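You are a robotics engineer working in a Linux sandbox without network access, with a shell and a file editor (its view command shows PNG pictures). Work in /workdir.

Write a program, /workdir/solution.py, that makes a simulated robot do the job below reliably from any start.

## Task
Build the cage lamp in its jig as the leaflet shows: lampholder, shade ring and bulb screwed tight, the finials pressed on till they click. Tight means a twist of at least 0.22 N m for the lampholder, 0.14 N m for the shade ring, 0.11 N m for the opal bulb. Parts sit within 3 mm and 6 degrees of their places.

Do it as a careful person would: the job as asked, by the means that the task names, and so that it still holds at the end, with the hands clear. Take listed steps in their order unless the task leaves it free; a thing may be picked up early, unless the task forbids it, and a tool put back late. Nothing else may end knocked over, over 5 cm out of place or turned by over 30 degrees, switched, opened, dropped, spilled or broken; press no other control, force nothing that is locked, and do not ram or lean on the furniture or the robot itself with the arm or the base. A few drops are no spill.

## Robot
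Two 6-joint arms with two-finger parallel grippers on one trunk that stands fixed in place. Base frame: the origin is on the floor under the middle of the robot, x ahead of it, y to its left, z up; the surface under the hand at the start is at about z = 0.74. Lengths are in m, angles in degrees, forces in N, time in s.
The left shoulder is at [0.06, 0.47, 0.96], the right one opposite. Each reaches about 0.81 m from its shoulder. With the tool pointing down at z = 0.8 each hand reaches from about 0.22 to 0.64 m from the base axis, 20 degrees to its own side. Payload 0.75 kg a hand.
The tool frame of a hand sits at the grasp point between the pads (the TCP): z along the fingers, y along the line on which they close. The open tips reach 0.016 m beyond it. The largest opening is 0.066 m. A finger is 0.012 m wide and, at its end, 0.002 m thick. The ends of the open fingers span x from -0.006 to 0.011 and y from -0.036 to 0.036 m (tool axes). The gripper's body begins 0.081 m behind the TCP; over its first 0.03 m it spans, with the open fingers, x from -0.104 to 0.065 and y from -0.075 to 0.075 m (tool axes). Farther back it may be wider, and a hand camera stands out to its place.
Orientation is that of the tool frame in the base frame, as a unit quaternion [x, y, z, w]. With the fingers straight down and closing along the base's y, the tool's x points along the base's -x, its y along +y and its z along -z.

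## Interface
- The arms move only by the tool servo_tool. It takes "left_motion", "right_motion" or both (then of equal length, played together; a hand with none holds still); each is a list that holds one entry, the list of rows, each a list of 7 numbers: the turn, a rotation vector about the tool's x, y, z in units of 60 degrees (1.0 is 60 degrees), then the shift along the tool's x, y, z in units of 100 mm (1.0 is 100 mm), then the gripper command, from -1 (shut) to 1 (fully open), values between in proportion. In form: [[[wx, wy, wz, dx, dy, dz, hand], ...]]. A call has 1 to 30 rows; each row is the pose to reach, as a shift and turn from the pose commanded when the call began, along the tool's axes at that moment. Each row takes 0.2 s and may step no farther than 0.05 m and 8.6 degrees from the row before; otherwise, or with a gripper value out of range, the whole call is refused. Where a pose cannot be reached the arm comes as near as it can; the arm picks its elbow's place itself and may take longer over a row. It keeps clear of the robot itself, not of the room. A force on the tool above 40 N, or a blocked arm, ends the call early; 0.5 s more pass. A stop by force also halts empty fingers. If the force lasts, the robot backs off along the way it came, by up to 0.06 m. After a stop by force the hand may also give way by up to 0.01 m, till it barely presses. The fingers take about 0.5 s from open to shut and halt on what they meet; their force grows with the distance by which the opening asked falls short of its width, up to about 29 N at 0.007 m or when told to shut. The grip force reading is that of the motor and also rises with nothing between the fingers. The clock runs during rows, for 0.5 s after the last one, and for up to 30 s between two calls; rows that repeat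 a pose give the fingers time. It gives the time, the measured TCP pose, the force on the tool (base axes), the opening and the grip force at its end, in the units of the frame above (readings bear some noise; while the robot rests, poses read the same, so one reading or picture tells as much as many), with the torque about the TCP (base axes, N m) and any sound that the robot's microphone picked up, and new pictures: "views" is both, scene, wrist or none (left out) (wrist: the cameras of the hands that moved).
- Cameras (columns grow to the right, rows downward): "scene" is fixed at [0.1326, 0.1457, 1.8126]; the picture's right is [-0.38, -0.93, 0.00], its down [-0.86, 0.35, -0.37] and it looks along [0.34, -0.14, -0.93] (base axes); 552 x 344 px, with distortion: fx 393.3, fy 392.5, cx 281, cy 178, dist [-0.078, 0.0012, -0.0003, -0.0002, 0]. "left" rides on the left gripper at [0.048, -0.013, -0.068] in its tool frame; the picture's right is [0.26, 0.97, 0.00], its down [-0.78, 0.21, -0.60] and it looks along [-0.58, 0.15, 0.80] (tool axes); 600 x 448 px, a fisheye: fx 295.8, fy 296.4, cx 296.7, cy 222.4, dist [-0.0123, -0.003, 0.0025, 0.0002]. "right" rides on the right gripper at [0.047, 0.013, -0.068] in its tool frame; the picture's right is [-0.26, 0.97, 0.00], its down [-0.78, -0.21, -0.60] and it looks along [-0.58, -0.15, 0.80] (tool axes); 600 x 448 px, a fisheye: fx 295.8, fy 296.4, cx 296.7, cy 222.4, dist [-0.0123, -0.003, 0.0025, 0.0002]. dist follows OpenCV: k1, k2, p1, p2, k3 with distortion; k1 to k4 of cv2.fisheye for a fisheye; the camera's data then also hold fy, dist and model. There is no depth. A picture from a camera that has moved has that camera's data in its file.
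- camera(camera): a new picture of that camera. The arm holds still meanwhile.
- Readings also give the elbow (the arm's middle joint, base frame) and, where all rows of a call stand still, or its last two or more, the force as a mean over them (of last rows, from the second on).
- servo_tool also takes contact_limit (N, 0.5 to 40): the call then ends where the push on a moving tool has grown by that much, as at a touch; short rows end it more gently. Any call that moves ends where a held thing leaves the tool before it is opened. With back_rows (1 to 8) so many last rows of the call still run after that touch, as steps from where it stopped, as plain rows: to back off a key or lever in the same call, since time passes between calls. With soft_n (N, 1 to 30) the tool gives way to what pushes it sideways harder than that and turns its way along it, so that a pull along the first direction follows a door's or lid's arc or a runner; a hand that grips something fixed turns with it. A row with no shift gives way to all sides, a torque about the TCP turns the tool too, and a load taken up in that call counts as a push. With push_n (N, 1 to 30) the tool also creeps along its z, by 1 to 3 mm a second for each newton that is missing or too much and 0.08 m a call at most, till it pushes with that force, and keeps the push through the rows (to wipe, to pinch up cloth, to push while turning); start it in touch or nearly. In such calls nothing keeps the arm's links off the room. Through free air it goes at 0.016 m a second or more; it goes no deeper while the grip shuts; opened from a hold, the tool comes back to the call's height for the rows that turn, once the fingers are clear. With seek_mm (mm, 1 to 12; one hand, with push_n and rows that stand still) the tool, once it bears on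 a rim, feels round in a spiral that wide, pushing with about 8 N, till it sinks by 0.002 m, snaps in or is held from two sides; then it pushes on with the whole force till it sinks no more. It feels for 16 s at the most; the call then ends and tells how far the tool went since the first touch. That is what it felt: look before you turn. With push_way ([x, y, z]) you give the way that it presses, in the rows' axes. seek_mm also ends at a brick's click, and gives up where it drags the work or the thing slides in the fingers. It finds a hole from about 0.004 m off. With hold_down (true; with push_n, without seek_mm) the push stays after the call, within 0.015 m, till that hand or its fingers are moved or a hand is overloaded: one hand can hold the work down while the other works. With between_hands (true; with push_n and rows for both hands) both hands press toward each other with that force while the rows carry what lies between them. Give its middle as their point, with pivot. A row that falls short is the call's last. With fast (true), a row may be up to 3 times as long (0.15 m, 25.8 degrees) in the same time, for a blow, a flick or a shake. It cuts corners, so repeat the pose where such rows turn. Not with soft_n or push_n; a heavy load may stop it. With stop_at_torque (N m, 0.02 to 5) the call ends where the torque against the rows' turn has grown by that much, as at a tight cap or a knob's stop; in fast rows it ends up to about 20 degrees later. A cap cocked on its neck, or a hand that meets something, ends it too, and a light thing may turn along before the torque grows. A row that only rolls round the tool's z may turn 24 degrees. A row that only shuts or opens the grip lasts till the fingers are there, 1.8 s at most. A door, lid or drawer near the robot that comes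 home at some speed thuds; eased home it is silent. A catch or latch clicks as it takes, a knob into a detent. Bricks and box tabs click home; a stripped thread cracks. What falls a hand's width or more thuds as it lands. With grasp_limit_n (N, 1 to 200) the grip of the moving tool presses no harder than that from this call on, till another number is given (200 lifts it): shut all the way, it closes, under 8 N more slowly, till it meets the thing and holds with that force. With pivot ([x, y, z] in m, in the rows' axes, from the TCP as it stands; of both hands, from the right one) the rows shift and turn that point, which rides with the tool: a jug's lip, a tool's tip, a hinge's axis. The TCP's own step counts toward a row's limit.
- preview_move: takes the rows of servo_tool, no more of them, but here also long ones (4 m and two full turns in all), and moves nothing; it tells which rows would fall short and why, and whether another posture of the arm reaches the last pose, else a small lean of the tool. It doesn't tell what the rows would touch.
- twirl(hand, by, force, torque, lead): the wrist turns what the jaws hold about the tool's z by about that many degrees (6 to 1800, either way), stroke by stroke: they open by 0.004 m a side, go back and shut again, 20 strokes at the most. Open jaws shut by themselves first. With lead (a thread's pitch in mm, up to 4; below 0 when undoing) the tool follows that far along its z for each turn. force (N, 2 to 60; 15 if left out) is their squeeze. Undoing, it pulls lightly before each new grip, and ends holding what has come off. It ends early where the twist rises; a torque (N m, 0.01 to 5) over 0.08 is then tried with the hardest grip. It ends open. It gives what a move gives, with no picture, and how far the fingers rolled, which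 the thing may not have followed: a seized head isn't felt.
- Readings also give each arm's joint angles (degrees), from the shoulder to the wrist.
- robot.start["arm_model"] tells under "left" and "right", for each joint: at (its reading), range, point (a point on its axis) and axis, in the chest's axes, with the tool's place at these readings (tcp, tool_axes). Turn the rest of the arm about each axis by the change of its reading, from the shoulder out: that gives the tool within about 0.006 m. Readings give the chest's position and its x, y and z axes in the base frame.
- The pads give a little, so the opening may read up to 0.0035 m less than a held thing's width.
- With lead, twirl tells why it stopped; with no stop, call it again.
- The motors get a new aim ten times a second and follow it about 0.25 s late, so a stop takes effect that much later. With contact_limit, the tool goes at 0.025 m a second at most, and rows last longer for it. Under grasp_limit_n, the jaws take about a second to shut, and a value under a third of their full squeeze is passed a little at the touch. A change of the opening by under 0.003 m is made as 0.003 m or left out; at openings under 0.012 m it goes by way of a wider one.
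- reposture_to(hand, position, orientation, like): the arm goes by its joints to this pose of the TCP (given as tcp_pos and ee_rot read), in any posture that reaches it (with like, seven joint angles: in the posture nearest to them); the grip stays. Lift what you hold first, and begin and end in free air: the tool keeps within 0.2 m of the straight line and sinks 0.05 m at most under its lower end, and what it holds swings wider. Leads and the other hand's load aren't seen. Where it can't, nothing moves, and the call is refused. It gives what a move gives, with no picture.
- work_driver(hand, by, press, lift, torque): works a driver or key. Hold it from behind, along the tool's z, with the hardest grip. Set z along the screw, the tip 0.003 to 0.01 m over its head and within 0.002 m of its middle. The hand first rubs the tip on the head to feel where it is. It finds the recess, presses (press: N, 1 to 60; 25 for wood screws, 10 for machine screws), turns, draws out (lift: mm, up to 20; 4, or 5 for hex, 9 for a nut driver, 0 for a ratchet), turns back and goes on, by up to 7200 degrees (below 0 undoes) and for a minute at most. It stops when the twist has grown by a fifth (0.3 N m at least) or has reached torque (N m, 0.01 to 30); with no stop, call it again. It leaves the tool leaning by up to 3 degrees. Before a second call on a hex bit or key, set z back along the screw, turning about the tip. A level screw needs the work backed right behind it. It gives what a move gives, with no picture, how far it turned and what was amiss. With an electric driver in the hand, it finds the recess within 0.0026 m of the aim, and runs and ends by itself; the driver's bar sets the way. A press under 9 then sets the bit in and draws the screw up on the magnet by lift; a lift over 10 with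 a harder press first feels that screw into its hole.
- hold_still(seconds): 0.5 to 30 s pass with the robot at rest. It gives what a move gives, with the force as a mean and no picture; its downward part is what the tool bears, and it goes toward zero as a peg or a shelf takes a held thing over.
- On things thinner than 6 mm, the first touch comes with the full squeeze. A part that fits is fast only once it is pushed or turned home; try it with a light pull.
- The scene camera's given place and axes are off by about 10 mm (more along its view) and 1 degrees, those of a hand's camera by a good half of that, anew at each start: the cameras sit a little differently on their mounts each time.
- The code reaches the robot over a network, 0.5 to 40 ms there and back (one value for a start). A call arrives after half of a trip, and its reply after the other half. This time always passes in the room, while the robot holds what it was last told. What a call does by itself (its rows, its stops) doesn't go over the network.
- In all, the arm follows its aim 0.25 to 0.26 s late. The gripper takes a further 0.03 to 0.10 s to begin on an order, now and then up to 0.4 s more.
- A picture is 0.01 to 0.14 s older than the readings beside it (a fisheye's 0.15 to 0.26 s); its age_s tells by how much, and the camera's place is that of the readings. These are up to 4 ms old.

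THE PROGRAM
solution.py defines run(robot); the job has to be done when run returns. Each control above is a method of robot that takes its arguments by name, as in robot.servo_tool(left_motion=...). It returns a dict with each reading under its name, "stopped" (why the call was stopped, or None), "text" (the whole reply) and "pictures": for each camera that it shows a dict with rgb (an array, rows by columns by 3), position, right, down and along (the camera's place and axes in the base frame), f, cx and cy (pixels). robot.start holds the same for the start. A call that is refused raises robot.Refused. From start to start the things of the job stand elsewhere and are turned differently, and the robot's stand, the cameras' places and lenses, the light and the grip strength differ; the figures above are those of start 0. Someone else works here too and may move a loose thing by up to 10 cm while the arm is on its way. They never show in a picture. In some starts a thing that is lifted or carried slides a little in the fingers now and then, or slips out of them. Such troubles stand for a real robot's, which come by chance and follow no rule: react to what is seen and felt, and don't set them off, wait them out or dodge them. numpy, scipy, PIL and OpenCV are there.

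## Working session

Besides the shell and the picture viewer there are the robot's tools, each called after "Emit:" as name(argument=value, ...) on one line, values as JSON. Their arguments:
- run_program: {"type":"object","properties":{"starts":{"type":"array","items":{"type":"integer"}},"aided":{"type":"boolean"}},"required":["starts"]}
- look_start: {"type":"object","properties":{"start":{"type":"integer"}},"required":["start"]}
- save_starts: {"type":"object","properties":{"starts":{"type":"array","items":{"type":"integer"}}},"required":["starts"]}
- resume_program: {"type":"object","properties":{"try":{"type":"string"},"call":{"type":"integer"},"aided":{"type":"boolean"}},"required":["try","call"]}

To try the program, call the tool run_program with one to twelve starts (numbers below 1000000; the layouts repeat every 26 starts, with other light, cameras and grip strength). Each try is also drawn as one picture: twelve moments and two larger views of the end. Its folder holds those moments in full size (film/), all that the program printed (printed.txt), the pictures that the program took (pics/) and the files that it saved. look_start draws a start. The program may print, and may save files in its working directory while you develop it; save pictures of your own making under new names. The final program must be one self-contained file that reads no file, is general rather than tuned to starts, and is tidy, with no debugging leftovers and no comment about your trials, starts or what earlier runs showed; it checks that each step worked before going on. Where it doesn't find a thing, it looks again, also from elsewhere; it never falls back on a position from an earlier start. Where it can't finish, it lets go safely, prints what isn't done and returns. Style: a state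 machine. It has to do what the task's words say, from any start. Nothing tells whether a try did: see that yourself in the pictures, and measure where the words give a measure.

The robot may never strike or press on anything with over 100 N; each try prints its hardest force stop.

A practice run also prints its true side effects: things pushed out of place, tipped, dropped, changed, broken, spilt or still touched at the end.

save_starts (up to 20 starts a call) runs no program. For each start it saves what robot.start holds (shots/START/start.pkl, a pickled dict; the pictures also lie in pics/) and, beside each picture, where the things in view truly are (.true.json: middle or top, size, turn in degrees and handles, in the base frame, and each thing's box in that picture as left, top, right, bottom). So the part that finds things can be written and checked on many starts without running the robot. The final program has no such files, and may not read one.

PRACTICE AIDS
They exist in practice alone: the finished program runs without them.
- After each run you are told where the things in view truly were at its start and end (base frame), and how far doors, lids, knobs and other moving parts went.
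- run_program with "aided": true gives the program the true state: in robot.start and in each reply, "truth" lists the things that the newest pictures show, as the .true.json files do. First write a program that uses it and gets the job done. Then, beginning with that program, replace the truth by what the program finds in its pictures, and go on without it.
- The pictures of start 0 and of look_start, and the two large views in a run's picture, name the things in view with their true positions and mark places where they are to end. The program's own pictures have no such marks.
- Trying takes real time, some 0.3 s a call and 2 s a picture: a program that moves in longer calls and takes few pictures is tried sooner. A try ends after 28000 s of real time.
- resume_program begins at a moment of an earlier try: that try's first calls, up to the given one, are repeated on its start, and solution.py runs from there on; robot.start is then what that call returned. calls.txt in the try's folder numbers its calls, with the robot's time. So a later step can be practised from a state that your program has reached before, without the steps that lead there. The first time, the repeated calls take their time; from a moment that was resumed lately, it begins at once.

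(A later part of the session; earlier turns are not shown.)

```bash
cd /workdir; cat src/e_arm.py src/k_job.py
```

```text
# -------------------------------------------------------------------- arms

LOWEST, HIGHEST = rad([-150, -95, 30, -165, 9, -173]), rad([150, 69.6, 165, 165, 117, 173])
LEVERS = np.array([0.6, 0.6, 0.45, 0.15, 0.25, 0.12])
OPEN, STAND_OFF = 0.066, 0.05


def jacobian(side, q):
    """How the TCP's shift and turn follow from the joints."""
    place, axes = chain(side, q + 1e-6 * np.vstack([np.zeros(6), np.eye(6)]))[2:]
    return np.hstack([place[1:] - place[0], rotvec(axes[1:] @ axes[0].T)]).T / 1e-6


def travel(a, b):
    return norm((a - b) * LEVERS, axis=-1)


def opening_for(width):
    return OPEN if width > 0.045 else width + 0.018


class Arm:
    """Moves one arm. Each joint sticks until its aim leads it by the edge of a friction band,
    so aims are set ahead by that edge while it moves and in the band's middle at rest."""

    STIFFNESS = np.array([43.0, 220.0, 227.0, 60.0, 37.0, 10.0])
    BAND = rad([0.16, 0.72, 0.38, 0.22, 0.25, 0.2])
    ASTRAY = rad([1.3, 2.3, 1.6, 2, 2, 2])

    def __init__(self, cell, side):
        self.cell, self.side = cell, side
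        self.linkage = Linkage(side)
        self.middle = rad([0, -1.05, -0.42, 0, 0, 0])
        self.opening, self.load, self.grip, self.held = OPEN, None, None, None
        self.q = self.aim = self.width = self.force = self.torque = None
        self.troubles = []

    @property
    def tool(self):
        return self.linkage.tool(self.q)

    @property
    def other(self):
        return next(arm for arm in self.cell.arms if arm is not self)

    @property
    def emptied(self):
        """Whether the load has slipped out of the fingers."""
        return bool(self.load) and self.width < 0.001

    def spheres(self, q=None, opening=None, loaded=True):
        """The arm, its hand and its load as spheres, in one posture or many."""
        q, link = self.q if q is None else q, self.linkage
        hand = hand_balls(max(self.opening, self.width) if opening is None else opening)
        if self.load and loaded:
            hand = np.vstack([hand, placed(self.grip, self.load.shape.coarse)])
        elbow, wrist, tcp, axes = chain(self.side, q + link.errors[:6])
        shares = np.linspace(0, 1, 8)[:, None]
        centres = np.concatenate([shoulder(self.side) + shares[3:] * (elbow - shoulder(self.side))[..., None, :],
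                                  elbow[..., None, :] + shares * (wrist - elbow)[..., None, :],
                                  tcp[..., None, :] + hand[:, :3] @ np.swapaxes(axes, -1, -2)], -2)
        radii = np.r_[np.full(13, 0.045), hand[:, 3]]
        return np.concatenate([apply(link.foot(), centres), np.broadcast_to(radii[:, None], centres.shape[:-1] + (1,))], -1)

    def strain(self, q):
        """How awkward postures are: infinite out of range, and higher near those that have led to trouble."""
        excess = np.stack([(q[..., 1] - rad(60)) / rad(8), (rad(60) - q[..., 2]) / rad(22), (rad(35) - q[..., 4]) / rad(20),
                           (np.abs(q[..., 5]) - rad(163)) / rad(5)])
        cost = ((np.maximum(excess, 0) ** 2).sum(0) + (q[..., 3] / rad(110)) ** 2 + (q[..., 5] / rad(150)) ** 4
                + sum(1.5 * np.exp(-(travel(q, trouble) / 0.08) ** 2) for trouble in self.troubles))
        return np.where(((q > LOWEST) & (q < HIGHEST)).all(-1), cost, np.inf)

    def joints(self, tools):
        path = self.linkage.joints(np.array(tools))
        if not np.isfinite(path).all():
            raise Setback(f"the {self.side} arm cannot reach a pose")
        return path

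    def before(self, tools, share=1.0):
        """Poses in front of grips: drawn back along the fingers, or partly upward where that would straighten the wrist."""
        straight = (self.linkage.joints(backed(tools, STAND_OFF))[..., 4] < rad(16)) & (np.abs(tools[..., 2, 1]) < 0.2)
        upward = raised(backed(tools, 0.015 * share), 0.04 * share)
        return np.where(straight[..., None, None], upward, backed(tools, STAND_OFF * share))

    def read(self, reply):
        self.q = backward(self.side, told_pose(reply, self.side))
        self.width = reply[self.side + "_width"]
        self.force, self.torque = (np.array(reply[self.side + key]) for key in ("_ft_force", "_torque"))
        if self.load:
            self.load.place = self.tool @ self.grip

    def led(self, q, steps=0.0):
        """The aims for postures that are reached by the given steps of the joints."""
        burden = rad([0, 0.8, 0, 0, 0, 0]) * np.clip(np.sin(q[..., 1:2]) - 0.33, -0.3, None)
        return q + self.middle - burden + (self.BAND + burden) * np.clip(steps / rad(0.01), -1, 1)

    def take_aim(self):
        """Puts the commanded pose, which no reading tells, at a known place."""
        self.aim = self.led(np.clip(self.q, LOWEST, HIGHEST))
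        t = forward(self.side, self.aim)
        with suppress(self.cell.robot.Refused):
            self.cell.call("reposture_to", hand=self.side, position=t[:3, 3].tolist(),
                           orientation=Rotation.from_matrix(t[:3, :3]).as_quat().tolist(),
                           like=np.insert(np.degrees(self.aim), 2, 0).tolist())

    def halt(self, reason):
        self.take_aim()
        raise Stopped(f"the {self.side} arm {reason}")

    def play(self, aims, **options):
        """Runs through joint aims, one a row."""
        steps = []
        for before, aim in zip([self.aim] + list(aims), aims):
            far, wide = apart(forward(self.side, before), forward(self.side, aim))
            count = int(max(far / 0.047, wide / rad(8.2))) + 1
            steps += list(np.linspace(before, aim, count + 1)[1:])
        for part in np.array_split(np.array(steps), -(-len(steps) // 30)):
            origin = inverse(forward(self.side, self.aim))
            moves = [origin @ forward(self.side, aim) for aim in part]
            rows = [np.r_[rotvec(t[:3, :3]) / rad(60), t[:3, 3] / 0.1, 2 * self.opening / OPEN - 1].tolist() for t in moves]
            reply = self.cell.call("servo_tool", **{self.side + "_motion": [rows]}, **options)
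            self.aim = part[-1]
            if self.emptied:
                self.halt(f"lost the {self.load.name}")
            if reply["stopped"]:
                self.halt(reply["stopped"])
            if "out of reach" in reply["text"]:
                self.troubles.append(self.q)
                self.halt("fell short of a pose")

    def aims_along(self, path, pace):
        """Aims that lead the arm along a path of joint angles at up to pace metres a row."""
        length = np.r_[0, np.cumsum(norm(np.diff(path, axis=0) * [0.55, 0.55, 0.4, 0.25, 0.3, 0.25], axis=1))]
        shares = np.linspace(0, 1, int(1.2 * length[-1] / pace) + 2)
        shares -= 0.5 * np.sin(2 * np.pi * shares) / (2 * np.pi)
        points = np.array([np.interp(shares * length[-1], length, column) for column in np.transpose(path)]).T
        aims = list(self.led(points[1:], np.diff(points, axis=0)))
        return aims + aims[-1:] * 2

    def follow(self, path, pace):
        self.play(self.aims_along(np.vstack([self.q, path]), pace) + [self.led(path[-1])])

    def slide(self, target, pace=0.015):
        """Moves the tool in a straight line. Joints that are nearly right already are left at rest."""
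        far, wide = apart(self.tool, target)
        shares = np.linspace(0, 1, int(far / 0.01 + wide / 0.1) + 2)[1:]
        path = self.joints([between(self.tool, target, share) for share in shares])
        self.follow(np.where(np.abs(path - self.q).max(0) * LEVERS < 0.0008, self.q, path), pace)

    def arrive(self, goal):
        """Checks a move through free air, and shifts the bands' middles by a part of what it fell short."""
        far, wide = apart(self.tool, self.linkage.tool(goal))
        if (np.abs(goal - self.q) > self.ASTRAY).any() and (far > 0.01 or wide > rad(2)):
            self.halt("did not get to its goal")
        self.middle = self.middle + np.clip(goal - self.q, -self.BAND, self.BAND) * [0.05, 0.3, 0.2, 0.05, 0.1, 0.05]

    def settle(self, target, point, beside, above):
        """Moves the tool to a pose through free air, until a point that rides with it is that near to its place."""
        for _ in range(4):
            off = apply(self.tool @ inverse(target), point) - point
            if norm(off[:2]) < beside and abs(off[2]) < above and apart(self.tool, target)[1] < rad(1):
                break
            self.slide(target)
            self.arrive(self.joints(target))

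    def move_fingers(self, opening):
        self.opening = opening
        for _ in range(2):
            with suppress(Stopped):
                return self.play([self.aim], grasp_limit_n=200)

    def take(self, thing, grip):
        self.load, self.grip, self.held = thing, grip, self.width
        thing.place = self.tool @ grip

    def slack(self):
        """The ways that the load may have swung or slid between the pads."""
        axes, angles = self.tool[:3, :3], {"hoop": (3, 2, 1.5), "bulb": (3, 3.5, 3)}.get(self.load.name, (1.2, 3.5, 1.5))
        return np.hstack([swings(self.load, self.tool[:3, 3], axes, angles),
                          np.vstack([axes * (0.002, 0.0015, 0.002), np.zeros((3, 3))])])

    def let_go(self, width):
        """Opens the fingers from a thing of that width and draws them back."""
        self.load = None
        self.move_fingers(opening_for(width))
        self.slide(self.before(self.tool), 0.02)

    def push(self, force):
        """How far the aims have to lie beyond a posture for the tool to bear down with a force."""
        return -force * jacobian(self.side, self.q)[2] / self.STIFFNESS

    def bear(self, tools, force, **options):
        """Leads the tool through poses, one a row, while it bears down with a force."""
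        path = self.joints(tools)
        self.play(self.led(path, np.diff(np.vstack([self.q, path]), axis=0)) + self.push(force), **options)

    def press(self, tool, point, force, wiggle):
        """Bears down with a force beyond the shoulder's friction, wiggles by some degrees about a point, and eases off."""
        circle = [turned(tool, polar(rad(wiggle), angle), point) for angle in np.linspace(0, 7, 4 + 2 * wiggle)]
        shares = np.r_[0.3, 0.6, 0.8, np.ones(len(circle)), 0.6, 0.3, 0][:, None]
        self.play(self.led(self.joints([tool] * 3 + circle + [tool] * 3), shares * np.eye(6)[1]) + shares * self.push(force))

    def stab(self, tool, point, way, tilt):
        """Lifts the load off a rim, tips it about a point of it so that its edge toward way dips, sets it
        down a little short, pushes it on along way and rights it."""
        tipped = turned(tool, tilt * np.cross(UP, way), point)
        off = self.joints(raised(self.tool, 0.003 + max((tipped - self.tool)[2, 3], 0)))
        path = self.joints([shifted(t, height * UP + slide * way) for t, height, slide in (
            (tipped, 0.004, -0.0015), (tipped, -0.0015, -0.0015), (tipped, -0.005, 0.001), (tool, -0.006, 0))])
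        self.play(self.aims_along([self.q, off, path[0]], 0.007) + self.aims_along(path, 0.004) + [self.led(path[-1])])

    def rock(self, tool, point, way, stroke, tilt):
        """Tips the load about a point so that its edge toward way dips, draws it along way from
        stroke[0] to stroke[1] until that edge meets a wall, and rights it there."""
        def at(slide, share, height=0.0):
            return shifted(turned(tool, share * tilt * np.cross(UP, way), point), slide * way + height * UP)

        self.slide(at(stroke[0], 1, 0.003), 0.01)
        self.bear([at(stroke[0], 1, 0.001), at(stroke[0], 1)] + [at(slide, 1) for slide in np.linspace(*stroke, 7)]
                  + [at(stroke[1], share) for share in (0.7, 0.4, 0.1, -0.2, -0.2)]
                  + [at(stroke[1] * share, 0, -0.001) for share in (0.6, 0.3, 0)], 3.5)
# ------------------------------------------------------------ state machine

class Job:
    """Each state is a method that does one piece of the work and returns the next state."""

    PATIENCE = 12

    def __init__(self, robot):
        self.cell = Cell(robot)
        self.carries, self.tidied, self.setbacks = [], [], Counter()
        self.wanted, self.turner, self.lost = next(iter(ASSEMBLY)), None, False
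        self.goes = self.presses = 0
        self.mishaps = (Setback, robot.Refused, ValueError, IndexError)  # The last two where views show too little for a fit.

    def run(self, state):
        while state:
            state = self.step(state)

    def step(self, state):
        try:
            return state()
        except self.mishaps as setback:
            print(f"{state.__name__}: {setback}")
            self.setbacks[len(self.cell.fitted)] += 1
            self.lost = isinstance(setback, Lost)
            return self.recover if self.failures < self.PATIENCE + 3 else self.finish

    @property
    def failures(self):
        """How often the present step has gone wrong."""
        return self.setbacks[len(self.cell.fitted)]

    @property
    def carry(self):
        return self.carries[0]

    @property
    def loose(self):
        """The parts of the wanted kind that are not fitted yet."""
        return [thing for thing in self.cell.named(self.wanted) if not thing.seat]

    def survey(self):
        """Looks over the table."""
        cell = self.cell
        for arm in cell.arms:
            arm.take_aim()
        cell.take_stock(cell.scan(0.004 * self.failures))
        return self.tidy

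    def tidy(self):
        """Moves parts away from the jig that the growing lamp would put out of reach."""
        cell, order = self.cell, list(ASSEMBLY)
        lamp = finished_lamp(cell.jig)
        for thing in cell.things:
            if (thing.name in order[order.index(self.wanted) + 1:] and not thing.seat and thing not in self.tidied
                    and norm((thing.middle - cell.jig.middle)[:2]) < 0.19):
                self.tidied.append(thing)
                earlier = order[:order.index(thing.name)]
                gone = [thing] + [other for other in cell.things if other.name in earlier]
                obstacles = Obstacles(np.vstack([cell.spheres(gone)] + [part.spheres() for part in lamp if part.name in earlier]))
                if min(thing.grips.costs_at(arm, thing.place, LIFT, obstacles).min() for arm in cell.arms) > 1.8:
                    self.carries = Carrier(cell, [thing]).put_aside()
                    if self.carries:
                        return self.fetch
        return self.choose

    def choose(self):
        """Picks the leaflet's next step and plans its carries."""
        cell, self.carries, self.turner = self.cell, [], None
        if self.failures >= self.PATIENCE:
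            return self.finish
        for self.wanted in ASSEMBLY:
            seats = seats_for(self.wanted, cell.fitted)
            if seats:
                if not self.loose:
                    return self.search_table
                fallen = [thing for thing in self.loose if thing.name == "rib" and thing.place[2, 2] < 0.95]
                self.carries = fallen and Carrier(cell, fallen).plan(seats[0]) or Carrier(cell, self.loose).plan(seats[0])
                return self.fetch if self.carries else self.nudge
        return self.finish

    def nudge(self):
        """Pushes a part along the table that cannot be taken where it lies, and looks where it has gone."""
        cell, thing = self.cell, self.loose[0]
        arm, start, end, place = Pusher(cell, thing).plan()
        arm.move_fingers(0)
        cell.go(arm, arm.joints(backed(start, STAND_OFF)), arm.joints([start, end]))
        with suppress(Stopped):
            for tool in (start, end):
                arm.slide(raised(tool, -0.003), 0.008)
        arm.slide(backed(between(arm.tool, start, 0.1), STAND_OFF))
        thing.place = place
        cell.relocate(thing)
        raise Setback(f"the {thing.name} had to be pushed into the open")

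    def fetch(self):
        """Brings the hand in front of the thing and looks whether it is still there."""
        cell, carry = self.cell, self.carry
        arm, thing, tool = carry.arm, carry.thing, carry.thing.place @ carry.hold
        arm.opening = opening_for(carry.width)
        cell.go(arm, arm.joints(arm.before(tool)), arm.joints([tool, raised(tool, cell.lift_for(thing))]))
        if arm.other.load:
            views = [cell.look(arm), cell.look(arm.other)]
            fit = cell.fit_load(arm.other, views, lambda slack: cell.measure([Guess([thing], 1.2 * slack)], views, 0.0016))
        else:
            fit = cell.measure([Guess([thing], resting(thing.name, 0.002))], [cell.look(arm)])
        if fit.support[thing] < LIKELY:
            raise Lost(f"the {thing.name} is not where it was")
        thing.place = shifted(fit.places[thing], fit.drifts[0])
        return self.grasp

    def grasp(self):
        """Closes the fingers on the thing and lifts it, or takes it over from the other hand."""
        cell, carry = self.cell, self.carry
        arm, thing, place, giver = carry.arm, carry.thing, carry.thing.place, carry.arm.other
        if giver.load:
            giver.grip = inverse(giver.tool) @ place
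        arm.settle(place @ carry.hold, thing.middle, 0.0015, 0.002)
        if underside(placed(place @ carry.hold, fingers(0))) < TABLE + 0.0025:  # A flat thing needs the tips on the table.
            arm.slide(raised(place @ carry.hold, -0.004), 0.005)
        arm.move_fingers(0)
        cell.heard = ""
        if not max(carry.width - 0.005, 0.002) < arm.width < carry.width + 0.003:
            raise Lost(f"the fingers missed the {thing.name}")
        lift = cell.lift_for(thing)
        arm.take(thing, inverse(arm.tool) @ place)
        carry.square_up()
        if giver.load:
            giver.let_go(giver.held)
        else:
            arm.slide(raised(arm.tool, lift))
        return self.bring

    def bring(self):
        """Carries the thing to a point over its seat, or to where the other hand takes it."""
        cell, carry, arm = self.cell, self.carry, self.carry.arm
        if len(self.carries) > 1:
            cell.go(arm, arm.joints(carry.tool(0)))
            self.carries.pop(0)
            return self.fetch
        cell.go(arm, arm.joints(carry.tool(carry.seat.entry + HOVER)), arm.joints([carry.tool(0), arm.before(carry.tool(0))]))
        self.goes = self.presses = 0
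        return self.align if carry.seat.base else self.set_down

    def set_down(self):
        """Leaves the thing on the table."""
        carry = self.carry
        carry.arm.slide(carry.tool(-0.003), 0.008)
        carry.arm.let_go(carry.width)
        carry.thing.place = carry.goal
        return self.tidy

    def align(self):
        """Measures the held part against the lamp: from its own hand, and from the other one at as many sides as it takes."""
        cell, carry, arm = self.cell, self.carry, self.carry.arm
        spared = arm.spheres(arm.joints([carry.tool(0), arm.before(carry.tool(0))]), OPEN).reshape(-1, 4)
        views = [cell.look(arm)]
        for _ in range(3):
            more = cell.watch(arm.other, carry.landmarks(), spared, beside=views)
            if more or len(views) == 1:
                views += more
                cell.gauge_load(carry, views, 1 + 0.3 * (self.goes > 0) + min(self.failures, 3) / 3)
            if not more or norm(carry.doubt) < (0.0004 if self.failures else 0.0006):
                break
        return self.probe if carry.thing.name in LIGHT else self.insert

    def insert(self):
        """Lowers a firmly held part past each rim on its way and onto its seat, by feel."""
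        carry, name = self.carry, self.carry.thing.name
        for rim in carry.seat.rims:
            for go in range(6):
                if not carry.past(rim):
                    carry.try_rim(rim, go, self.failures)
            if not carry.past(rim):
                raise Setback(f"the {name} did not go in")
        if not carry.sink_to(THREADS[name].travel if name in THREADS else 0):
            raise Setback(f"the {name} did not go all the way down")
        return self.screw if name in THREADS else self.release

    def probe(self):
        """Has one go at the seat with a part that may swing in the fingers."""
        carry = self.carry
        carry.try_rim(carry.seat.entry, self.goes, self.failures)
        self.goes += 1
        return self.lower if carry.past(carry.seat.entry) else self.back_off

    def lower(self):
        """Lowers that part all the way, and looks whether it has gone in or has only swung aside."""
        cell, carry = self.cell, self.carry
        for step in (0.009, 0.013):
            carry.ease_down(step)
            cell.gauge_load(carry, [cell.look(arm) for arm in cell.arms], 1.3)
            if carry.offset > 0.004 or not carry.past(carry.seat.entry):
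                break
            if carry.thing.name == "finial":
                return self.press
            if carry.height < (0.0065 if carry.thing.name == "hoop" else 0.003):
                return self.release
        return self.back_off

    def back_off(self):
        """Lifts the part after a miss, so that it springs back in the pads."""
        self.carry.withdraw()
        if self.goes > 3:
            raise Setback(f"the {self.carry.thing.name} did not go in")
        return self.align

    def press(self):
        """Presses the finial down, harder each time, until it is heard to click."""
        carry, (force, wiggle) = self.carry, PRESSES[self.presses]
        self.presses += 1
        with suppress(Stopped):
            carry.arm.press(carry.tool(carry.height), carry.thing.middle, force, wiggle)
        if "snap" in self.cell.heard or "click" in self.cell.heard:
            return self.leave
        if carry.arm.emptied or self.presses == len(PRESSES):
            raise Setback("the finial did not click")
        return self.lower

    def screw(self):
        """Leaves the part on its thread and takes the best grip for turning."""
        cell, carry = self.cell, self.carry
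        self.turner = turner = Turner(cell, carry.thing, carry.seat, self.turner.turns if self.turner else 0.0)
        if carry.arm.load:
            carry.arm.let_go(carry.width)
        carry.thing.place, arm = turner.place, turner.arm
        arm.opening = opening_for(turner.width)
        cell.go(arm, arm.joints(arm.before(turner.tool(0))), arm.joints(turner.sweep(0, turner.steps)))
        arm.slide(turner.tool(0))
        return self.tighten

    def tighten(self):
        """Gives the part one more stroke; it has to get tight after about the turns that its thread has."""
        turner, thing = self.turner, self.carry.thing
        turner.stroke()
        if not turner.tight:
            if turner.turns > turner.thread.turns + 3:
                raise Lost(f"the {thing.name} does not get tight")
            return self.tighten
        if turner.turns < turner.thread.turns - 1.5:
            raise Setback(f"the {thing.name} jams on its thread")
        return self.leave

    def leave(self):
        """Lets go of a part that is fast."""
        hand, carry = self.turner or self.carry, self.carries.pop()
        carry.thing.sit_on(carry.seat)
        hand.arm.let_go(hand.width)
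        return self.choose

    def release(self):
        """Leaves the part on its seat."""
        self.carry.arm.let_go(self.carry.width)
        return self.verify

    def verify(self):
        """Looks whether the part sits on its seat; if it seems not to, looks again from elsewhere."""
        cell, carry, thing = self.cell, self.carry, self.carry.thing
        views = [cell.look(arm) for arm in cell.arms]
        for arm in (*cell.arms, None):
            if cell.perch(thing, carry.goal, carry.seat.rims, views) > LIKELY and carry.height < 0.004:
                thing.sit_on(carry.seat)
                return self.choose
            if arm:
                views = views[-2:] + cell.watch(arm, carry.landmarks(), beside=views[-1:])
        raise Lost(f"the {thing.name} is not on its seat")

    def recover(self):
        """Frees the hands from whatever they met, and goes on with what they still hold."""
        cell = self.cell
        if not self.carries:
            return self.choose if cell.things else self.survey
        for arm in cell.arms:
            if arm.emptied:
                arm.load, self.lost = None, True
        carry, arm = self.carry, (self.turner or self.carry).arm
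        if not arm.load and norm(arm.tool[:3, 3] - carry.thing.middle) < carry.thing.shape.radius + 0.02:
            arm.troubles.append(arm.q)
            arm.let_go(carry.width)
        if not cell.holder:
            return self.search if self.lost else self.screw if self.turner else self.choose
        if carry.at_seat and arm.load:
            carry.withdraw()
        return self.replan

    def replan(self):
        """Finds another way with the held part: to its seat, or to the table, from where it is taken anew."""
        cell, arm, name = self.cell, self.cell.holder, self.carry.thing.name
        arm.troubles.append(arm.q)
        carrier = Carrier(cell, [arm.load])
        onward = name == self.wanted and self.failures < self.PATIENCE and (self.failures % 3 or name in HANDED)
        plan = onward and carrier.plan(seats_for(name, cell.fitted)[0]) or carrier.put_aside()
        if plan:
            self.carries = plan
            return self.bring
        cell.lay_down(arm)
        return self.search

    def search(self):
        """Looks for a lost part: on the lamp if it was there, and then on the table."""
        cell, carry, thing = self.cell, self.carry, self.carry.thing
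        place = thing.place
        if carry.at_seat:
            views = [view for arm in cell.arms for view in cell.watch(arm, carry.landmarks())]
            if cell.perch(thing, carry.goal, carry.seat.rims, views) > SURE:
                return self.choose
        thing.place, self.carries = place, []
        cell.relocate(thing)
        return self.tidy

    def search_table(self):
        """Looks all over the table for the part that is wanted next."""
        if not self.cell.find_more(self.wanted, self.cell.scan(0.04 + 0.004 * self.failures)):
            raise Setback(f"no {self.wanted} was found")
        return self.choose

    def finish(self):
        """Clears the hands and tells what is not done."""
        cell = self.cell
        for arm in cell.arms:
            with suppress(*self.mishaps):
                if arm.load:
                    cell.lay_down(arm)
                cell.go(arm, posture(arm.side, *PARK))
        undone = [f"{count} x {name}" for name, count in (KIT - Counter(thing.name for thing in cell.fitted)).items()]
        print("Not fitted: " + ", ".join(undone) if undone else "The lamp is built.")


def run(robot):
    job = Job(robot)
    job.run(job.survey)
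```

```bash
cd /workdir; cat src/j_cell.py
```

```text
# -------------------------------------------------------------------- cell

# Poses of a hand over the table: x, distance to its own side, z, and inward yaw and lean.
SURVEY = [(0.44, 0.42, 1.06, -5, -8), (0.42, 0.52, 1.04, 80, 10), (0.5, 0.39, 1.04, 50, -20), (0.46, 0.24, 1.07, 20, 0),
          (0.42, 0.25, 1.04, -25, -25), (0.38, 0.10, 1.04, -70, -12), (0.29, 0.14, 1.04, 5, -5), (0.42, 0.06, 1.03, 45, 25)]
PARK = (0.27, 0.42, 1.07, 20, 0)
STEM = ("cord grip", "hub", "lampholder", "shade ring", "bulb")


def posture(side, x, y, z, yaw, lean):
    s = SIDES[side]
    return backward(side, pose([x, -s * y, z], tool_axes(s * rad(yaw), rad(lean))))


class Cell:
    """The robot and what it knows of the things on the table."""

    def __init__(self, robot):
        self.robot, self.things, self.heard = robot, [], ""
        self.floor, self.sway = 0.96, np.eye(4)
        self.arms = [Arm(self, side) for side in SIDES]
        for arm in self.arms:
            arm.read(robot.start)
            arm.linkage.mount = inverse(told_pose(robot.start, arm.side)) @ told_camera(robot.start["pictures"][arm.side])

    def call(self, name, **arguments):
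        reply = getattr(self.robot, name)(**arguments)
        for arm in self.arms:
            arm.read(reply)
        self.heard += reply["text"]
        return reply

    def look(self, arm):
        return View(arm, self.robot.camera(camera=arm.side)["pictures"][arm.side])

    def named(self, name):
        return [thing for thing in self.things if thing.name == name]

    @property
    def jig(self):
        return self.named("jig")[0]

    @property
    def fitted(self):
        return self.named("jig") + [thing for thing in self.things if thing.seat]

    @property
    def holder(self):
        return next((arm for arm in self.arms if arm.load), None)

    def spheres(self, without=()):
        return np.vstack([BODY] + [thing.spheres() for thing in self.things if thing not in without])

    def lift_for(self, thing):
        """How far a thing has to rise to come free."""
        for seat in seats_for(thing.name, self.fitted):
            off = apply(inverse(seat.place), thing.place[:3, 3])
            if norm(off[:2]) < 0.015:
                return max(seat.entry + HOVER - off[2], 0.003)
        return LIFT

    def brink(self, points):
        """How far points lie beyond the part of the table on which a thing would stay if it fell."""
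        x, y, _ = np.moveaxis(apply(inverse(self.jig.place), points), -1, 0)
        return np.maximum(-0.11 - x, np.abs(y) - 0.45).clip(0)

    def free_spots(self, radius):
        """Clear places on the table that both hands reach, best first."""
        grid = np.stack(np.meshgrid(np.arange(-0.19, 0.12, 0.02), np.arange(-0.3, 0.4, 0.02), 0), -1)
        spots = apply(self.jig.place, grid.reshape(-1, 3))
        room = np.minimum(cKDTree(self.spheres()[:, :2]).query(spots[:, :2])[0], 0.11 - self.brink(spots) + 0.02) - radius
        reach = np.max([norm(spots[:, :2] - shoulder(side)[:2], axis=1) for side in SIDES], 0)
        from_jig = norm(spots - self.jig.place[:3, 3], axis=1)
        costs = np.maximum(reach, 0.58) - np.minimum(room, 0.07) - 0.7 * np.minimum(from_jig, 0.2)
        return [pose(spots[k]) for k in np.argsort(costs) if room[k] > 0.03 and spots[k, 0] > SLAB[0] + 0.1]

    def path_to(self, arm, goal, margin=0.022):
        without = [own.load for own in self.arms]
        return route(arm, goal, Obstacles(np.vstack([self.spheres(without), arm.other.spheres()]), self.floor), margin)

    def go(self, arm, goal, then=()):
        """Takes an arm to a posture. The other arm makes room for that and for the postures to follow."""
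        other, idle = arm.other, posture(arm.other.side, *PARK)
        movable = not other.load and travel(other.q, idle) > 0.03
        crowded = Obstacles(other.spheres(), 0).gaps(arm.spheres(np.array([goal, *then]))).min() < 0.02
        path = None if crowded and movable else self.path_to(arm, goal)
        if path is None and movable:
            self.go_alone(other, idle)
        self.go_alone(arm, goal, path)

    def go_alone(self, arm, goal, path=None):
        for margin in (0.022, 0.018, 0.008, 0.002):
            path = self.path_to(arm, goal, margin) if path is None else path
        if path is None:
            arm.troubles.append(goal)
            raise Setback(f"no path was found for the {arm.side} arm")
        arm.follow(path, 0.035 if arm.load else 0.045)
        arm.arrive(goal)

    def lay_down(self, arm):
        """Lowers the load to the table just as it hangs in the fingers, and lets it go."""
        thing, clutter = arm.load, Obstacles(self.spheres([arm.load]), 0)
        drop = underside(arm.spheres()) - TABLE
        for spot, yaw in product(self.free_spots(min(thing.shape.radius, 0.06))[::3], SIXTHS):
            tool = shifted(turned(arm.tool, yaw * UP, thing.middle), np.r_[spot[:2, 3] - thing.middle[:2], -drop])
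            postures = arm.linkage.joints(np.array([raised(tool, 0.02), tool, arm.before(tool)]))
            if arm.strain(postures).max() < 2 and clutter.gaps(arm.spheres(postures)).min() > 0.015:
                self.go(arm, postures[0])
                arm.slide(tool)
                return arm.let_go(arm.held)
        raise Setback(f"there is no room to put the {thing.name} down")

    def watch(self, arm, points, spared=NOTHING, **wishes):
        """Views of the points by an empty hand that keeps clear of the spared spheres: one, or none."""
        screens = np.vstack([self.spheres(), arm.other.spheres(loaded=False)])
        for _, goal in viewpoints(arm, points, Obstacles(np.vstack([screens, spared])), screens, **wishes)[:4]:
            with suppress(Stopped):
                if travel(goal, arm.q) < 0.001:
                    if arm.opening < OPEN:
                        arm.move_fingers(OPEN)
                    return [self.look(arm)]
                path = self.path_to(arm, goal)
                if path is not None:
                    arm.opening = OPEN
                    self.go_alone(arm, goal, path)
                    return [self.look(arm)]
        return []

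    def measure(self, guesses, views, drift=0.001, landmarks=()):
        return Fit(guesses, views, lambda thing: self.spheres([thing]), drift, landmarks)

    def sway_lamp(self, sway):
        for thing in self.fitted[1:]:
            thing.place = sway @ inverse(self.sway) @ thing.place
        self.sway = sway

    def gauge(self, ways, views):
        """Measures things, each within its ways, against the jig and the lamp, or against the hoop once that is on.
        The lamp may sway a little, and it may have turned for good in its socket."""
        self.sway_lamp(np.eye(4))
        jig, guesses = self.jig, [Guess([thing], ways[thing]) for thing in ways]
        hoop = [thing for thing in self.named("hoop") if thing.seat]
        if hoop:
            return self.measure(guesses + [Guess(hoop, freedom(0.001, 0.3, 1))], views, 0.002, hoop)
        stem = [thing for thing in self.fitted if thing.name in STEM]
        cage = [] if seats_for("rib", self.fitted) else [thing for thing in self.named("rib") if thing.seat]
        guesses.append(Guess([jig]))
        if stem:
            play = np.hstack([swings(stem[0], jig.middle, np.eye(3), (0.4, 0.4, 2)), freedom(0.0003)])
            guesses.append(Guess(stem + cage, play))
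        fit = self.measure(guesses, views, 0.0016, [jig] + stem + cage)
        self.sway_lamp(guesses[-1].move)
        self.sway = self.sway @ turned(np.eye(4), -rotvec(self.sway[:3, :3]) * UP, jig.middle)
        return fit

    def fit_load(self, arm, views, fit_within):
        """Fits a load within its slack. If it is not plain to see there, looks for it wherever it can
        have slid and swung to between the pads."""
        thing, grip, fit = arm.load, arm.grip, fit_within(arm.slack())
        if fit.support[thing] < PLAIN_TO_SEE:
            spheres, slides = self.spheres([thing]), np.linspace(-0.03, 0.03, 9)
            slips = [*product(slides, slides, range(-24, 25, 12)),
                     *product(slides[3:6], slides[3:6], np.r_[-120:-30:14, 36:121:14])]
            grips = [pose((x, 0, z), rot(1, rad(swing))) @ grip for x, z, swing in slips]
            _, place = likeliest(try_guess(thing.name, arm.tool @ other, 1.6 * arm.slack(), views, spheres, 0.0016)
                                 for other in grips if norm(apply(other, thing.shape.beads)[:, ::2], axis=1).min() < 0.012)
            arm.take(thing, inverse(arm.tool) @ place)
            if fit_within(arm.slack()).support[thing] > fit.support[thing] + 0.08:
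                raise Setback(f"the {thing.name} has slid in the fingers")
            arm.take(thing, grip)
        if fit.support[thing] < LIKELY:
            raise Setback(f"the {thing.name} is not seen in the hand")
        return fit

    def gauge_load(self, carry, views, leeway):
        """Measures how a part sits in the fingers and, for a finial, how its rib leans."""
        arm, thing, base, ways = carry.arm, carry.thing, carry.seat.base, {}
        if thing.name == "rib":
            carry.square_up()
        if base.name == "rib":
            base.sit_on(base.seat)
            ways[base] = swings(base, base.place[:3, 3], base.place[:3, :3], (0.6, 0.3, 1.5))
        fit = self.fit_load(arm, views, lambda slack: self.gauge({thing: leeway * slack, **ways}, views))
        if base in ways:
            base.place = fit.places[base]
        arm.take(thing, inverse(arm.tool) @ fit.places[thing])
        carry.doubt = fit.doubt(thing, base, carry.mouth(carry.seat.entry))

    def perch(self, thing, seat_place, rims, views):
        """Puts a part where the views show it best: on its seat, or caught on a rim over it. Returns the support."""
        found = []
        for height in (0, *rims):
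            thing.place = seat_place @ pose(height * UP)
            fit = self.gauge({thing: seated(thing)}, views)
            found.append((fit.support[thing], fit.places[thing]))
            if fit.support[thing] > PLAIN_TO_SEE:
                break
        support, thing.place = likeliest(found)
        return support

    def chart(self, views, near=None, bounds=(-0.23, 0.33, -0.65, 0.65)):
        """A chart of the table within bounds about the jig, or of its part near a point."""
        corners = apply(self.jig.place, oblong(*bounds, 0))[:, :2]
        low, high = corners.min(0), corners.max(0)
        return Chart(views, low, high) if near is None else Chart(views, *(np.clip(near[:2], low, high) + [[-0.2], [0.2]]))

    def candidates(self, name, chart, levels, most, ways):
        """Poses for a kind of thing that is not placed yet, each with its support, best first."""
        spheres, stands = self.spheres(), self.named("racks") + [self.jig]
        taken, under = cKDTree(self.spheres(stands)[:, :2]), cKDTree(np.vstack([t.spheres()[:, :2] for t in stands]))

        def allowed(point):
            on_stand = under.query(point[:2])[0] < (0.008 if point[2] < TABLE + 0.005 else 0.006 + shape_of(name).radius / 2)
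            return taken.query(point[:2])[0] > 0.008 and on_stand == (point[2] > TABLE + 0.005)

        found = [likeliest(try_guess(name, guess, ways, chart.views, spheres) for guess in group)
                 for group in chart.guesses(name, levels, most, allowed)]
        return sorted(found, key=lambda fit: -fit[0] * (0.85 + 0.15 * fit[1][2, 2]))

    def leaning(self, name, views, near, places):
        """Poses, each with its support, for a kind of thing that may lean on others: like some given places or,
        if it is thin and dark, any. So much freedom fits by chance, and it takes some of the support away."""
        spheres, ways = self.spheres(), freedom(0.003, 3.5, 3.5, 0.003)
        if name in ("rib", "hoop"):
            known = self.spheres(self.named("racks") + [self.jig])
            chart = self.chart([view.blanked(known) for view in views], near, (-0.23, 0.22, -0.5, 0.52))
            places = places + chart.leaning_guesses(name, 6)
        found = [try_guess(name, try_guess(name, place, ways, views, spheres)[1], ways, views, spheres) for place in places]
        return [(support - 0.12, place) for support, place in found]

    def adopt(self, name, found, count=1, least=SURE):
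        """Adds things at the best of the found poses that are sure enough and apart."""
        for support, place in found:
            thing = Thing(name, place)
            if (support > least and len(self.named(name)) < count
                    and all(norm(thing.middle - like.middle) > 0.014 for like in self.named(name))):
                self.things.append(thing)

    def look_round(self, point):
        """Views of the table about a point, from above and from several sides."""
        points = np.r_[point[:2], TABLE + 0.02] + np.vstack([ring(0.04, 0, 6), ring(0.1, 0, 12)])
        spared = balls(-120, 120, -120, 120, 0, 100, 50) + np.r_[point[:2], TABLE, 0]
        arm, views = min(self.arms, key=lambda arm: norm(shoulder(arm.side) - point)), []
        for _ in range(3):
            views += self.watch(arm, points, spared, far=0.24, dip=rad(55), beside=views)
        return views

    def find_more(self, name, views, near=None):
        """Looks for one more thing of a kind: near a point, or all over the table and then closer
        at doubtful places. Tells whether it was found."""
        if not views:
            return False
        count = len(self.named(name)) + 1
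        found = self.candidates(name, self.chart(views, near), [0, 0.012, 0.024], 6, resting(name, 0.004))
        if all(support < PLAIN_TO_SEE for support, _ in found):
            found = sorted(found + self.leaning(name, views, near, [place for _, place in found[:3]]), key=lambda fit: -fit[0])
        self.adopt(name, found, count)
        doubtful = [place[:3, 3] for _, place in found[:2] if near is None]
        return len(self.named(name)) == count or any(self.find_more(name, self.look_round(spot), spot) for spot in doubtful)

    def relocate(self, thing):
        """Forgets a thing and looks for it anew: around its last place, and failing that all over the table."""
        self.things.remove(thing)
        if not self.find_more(thing.name, self.look_round(thing.middle), thing.middle):
            self.find_more(thing.name, self.scan(0.04))

    def scan(self, rise=0.0):
        """Views of the whole table from both hands."""
        left, right = self.arms
        views = []
        for arm, stops in ((right, SURVEY[::-1]), (left, SURVEY)):
            arm.opening = OPEN
            for x, y, z, yaw, lean in stops:
                goal = posture(arm.side, x, y, z + rise, yaw, lean + 200 * rise)
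                if Obstacles(self.spheres()).gaps(arm.spheres(goal)).min() > 0.02:
                    with suppress(Setback):
                        self.go(arm, goal)
                        views.append(self.look(arm))
        return views

    def take_stock(self, views):
        """Calibrates the arms on views of the whole table, and finds the jig, the racks, the leaflet and the parts."""
        calibrate(views, 0.002, 20)
        calibrate(views, 0.0015, 6)
        self.adopt("jig", sorted((try_guess("jig", guess, freedom(0.004, spin=1.5), views, NOTHING)
                                  for guess in Chart(views, (0.25, -0.4), (0.7, 0.7)).jig_guesses()), key=lambda fit: -fit[0]))
        if not self.things:
            raise Setback("the jig was not found")
        jig, racks = self.jig, Thing("racks", self.jig.place)
        calibrate(views, 0.00125, 3, [apply(jig.place, corners.reshape(-1, 3) / 1000) for corners in RAISED])
        racks.place = self.measure([Guess([racks], freedom(0.002, spin=0.7))], views).places[racks]
        jig.place = try_guess("jig", racks.place, freedom(0.001), views, NOTHING)[1]
        self.things.append(racks)
        chart, home = self.chart(views), racks.place
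        self.adopt("leaflet", self.candidates("leaflet", chart, [0], 2, freedom(0.012, 1, 2)), least=0)
        for name, slots, ways, least in (("rib", RIB_HOMES, freedom(0.002, 1, 2, 0.001), LIKELY),
                                         ("cord grip", [GRIP_HOME], freedom(0.002, 1, 5), LIKELY),
                                         ("bulb", [BULB_HOME], freedom(0.002, 2, lift=0.002), SURE)):
            self.adopt(name, [try_guess(name, home @ slot, ways, views, self.spheres()) for slot in slots], KIT[name], least)
        for name, height in (("hub", 0), ("hoop", 0.012), ("collar", 0), ("shade ring", 0.024), ("sleeve", 0), ("bulb", 0),
                             ("lampholder", 0.024), ("finial", 0)):
            if not self.named(name):
                self.adopt(name, self.candidates(name, chart, [height], 2 + 4 * KIT[name] // 3, resting(name, 0.004)), KIT[name])
        self.floor = TABLE
        for name in (KIT - Counter(thing.name for thing in self.things)).elements():
            self.find_more(name, views)
```

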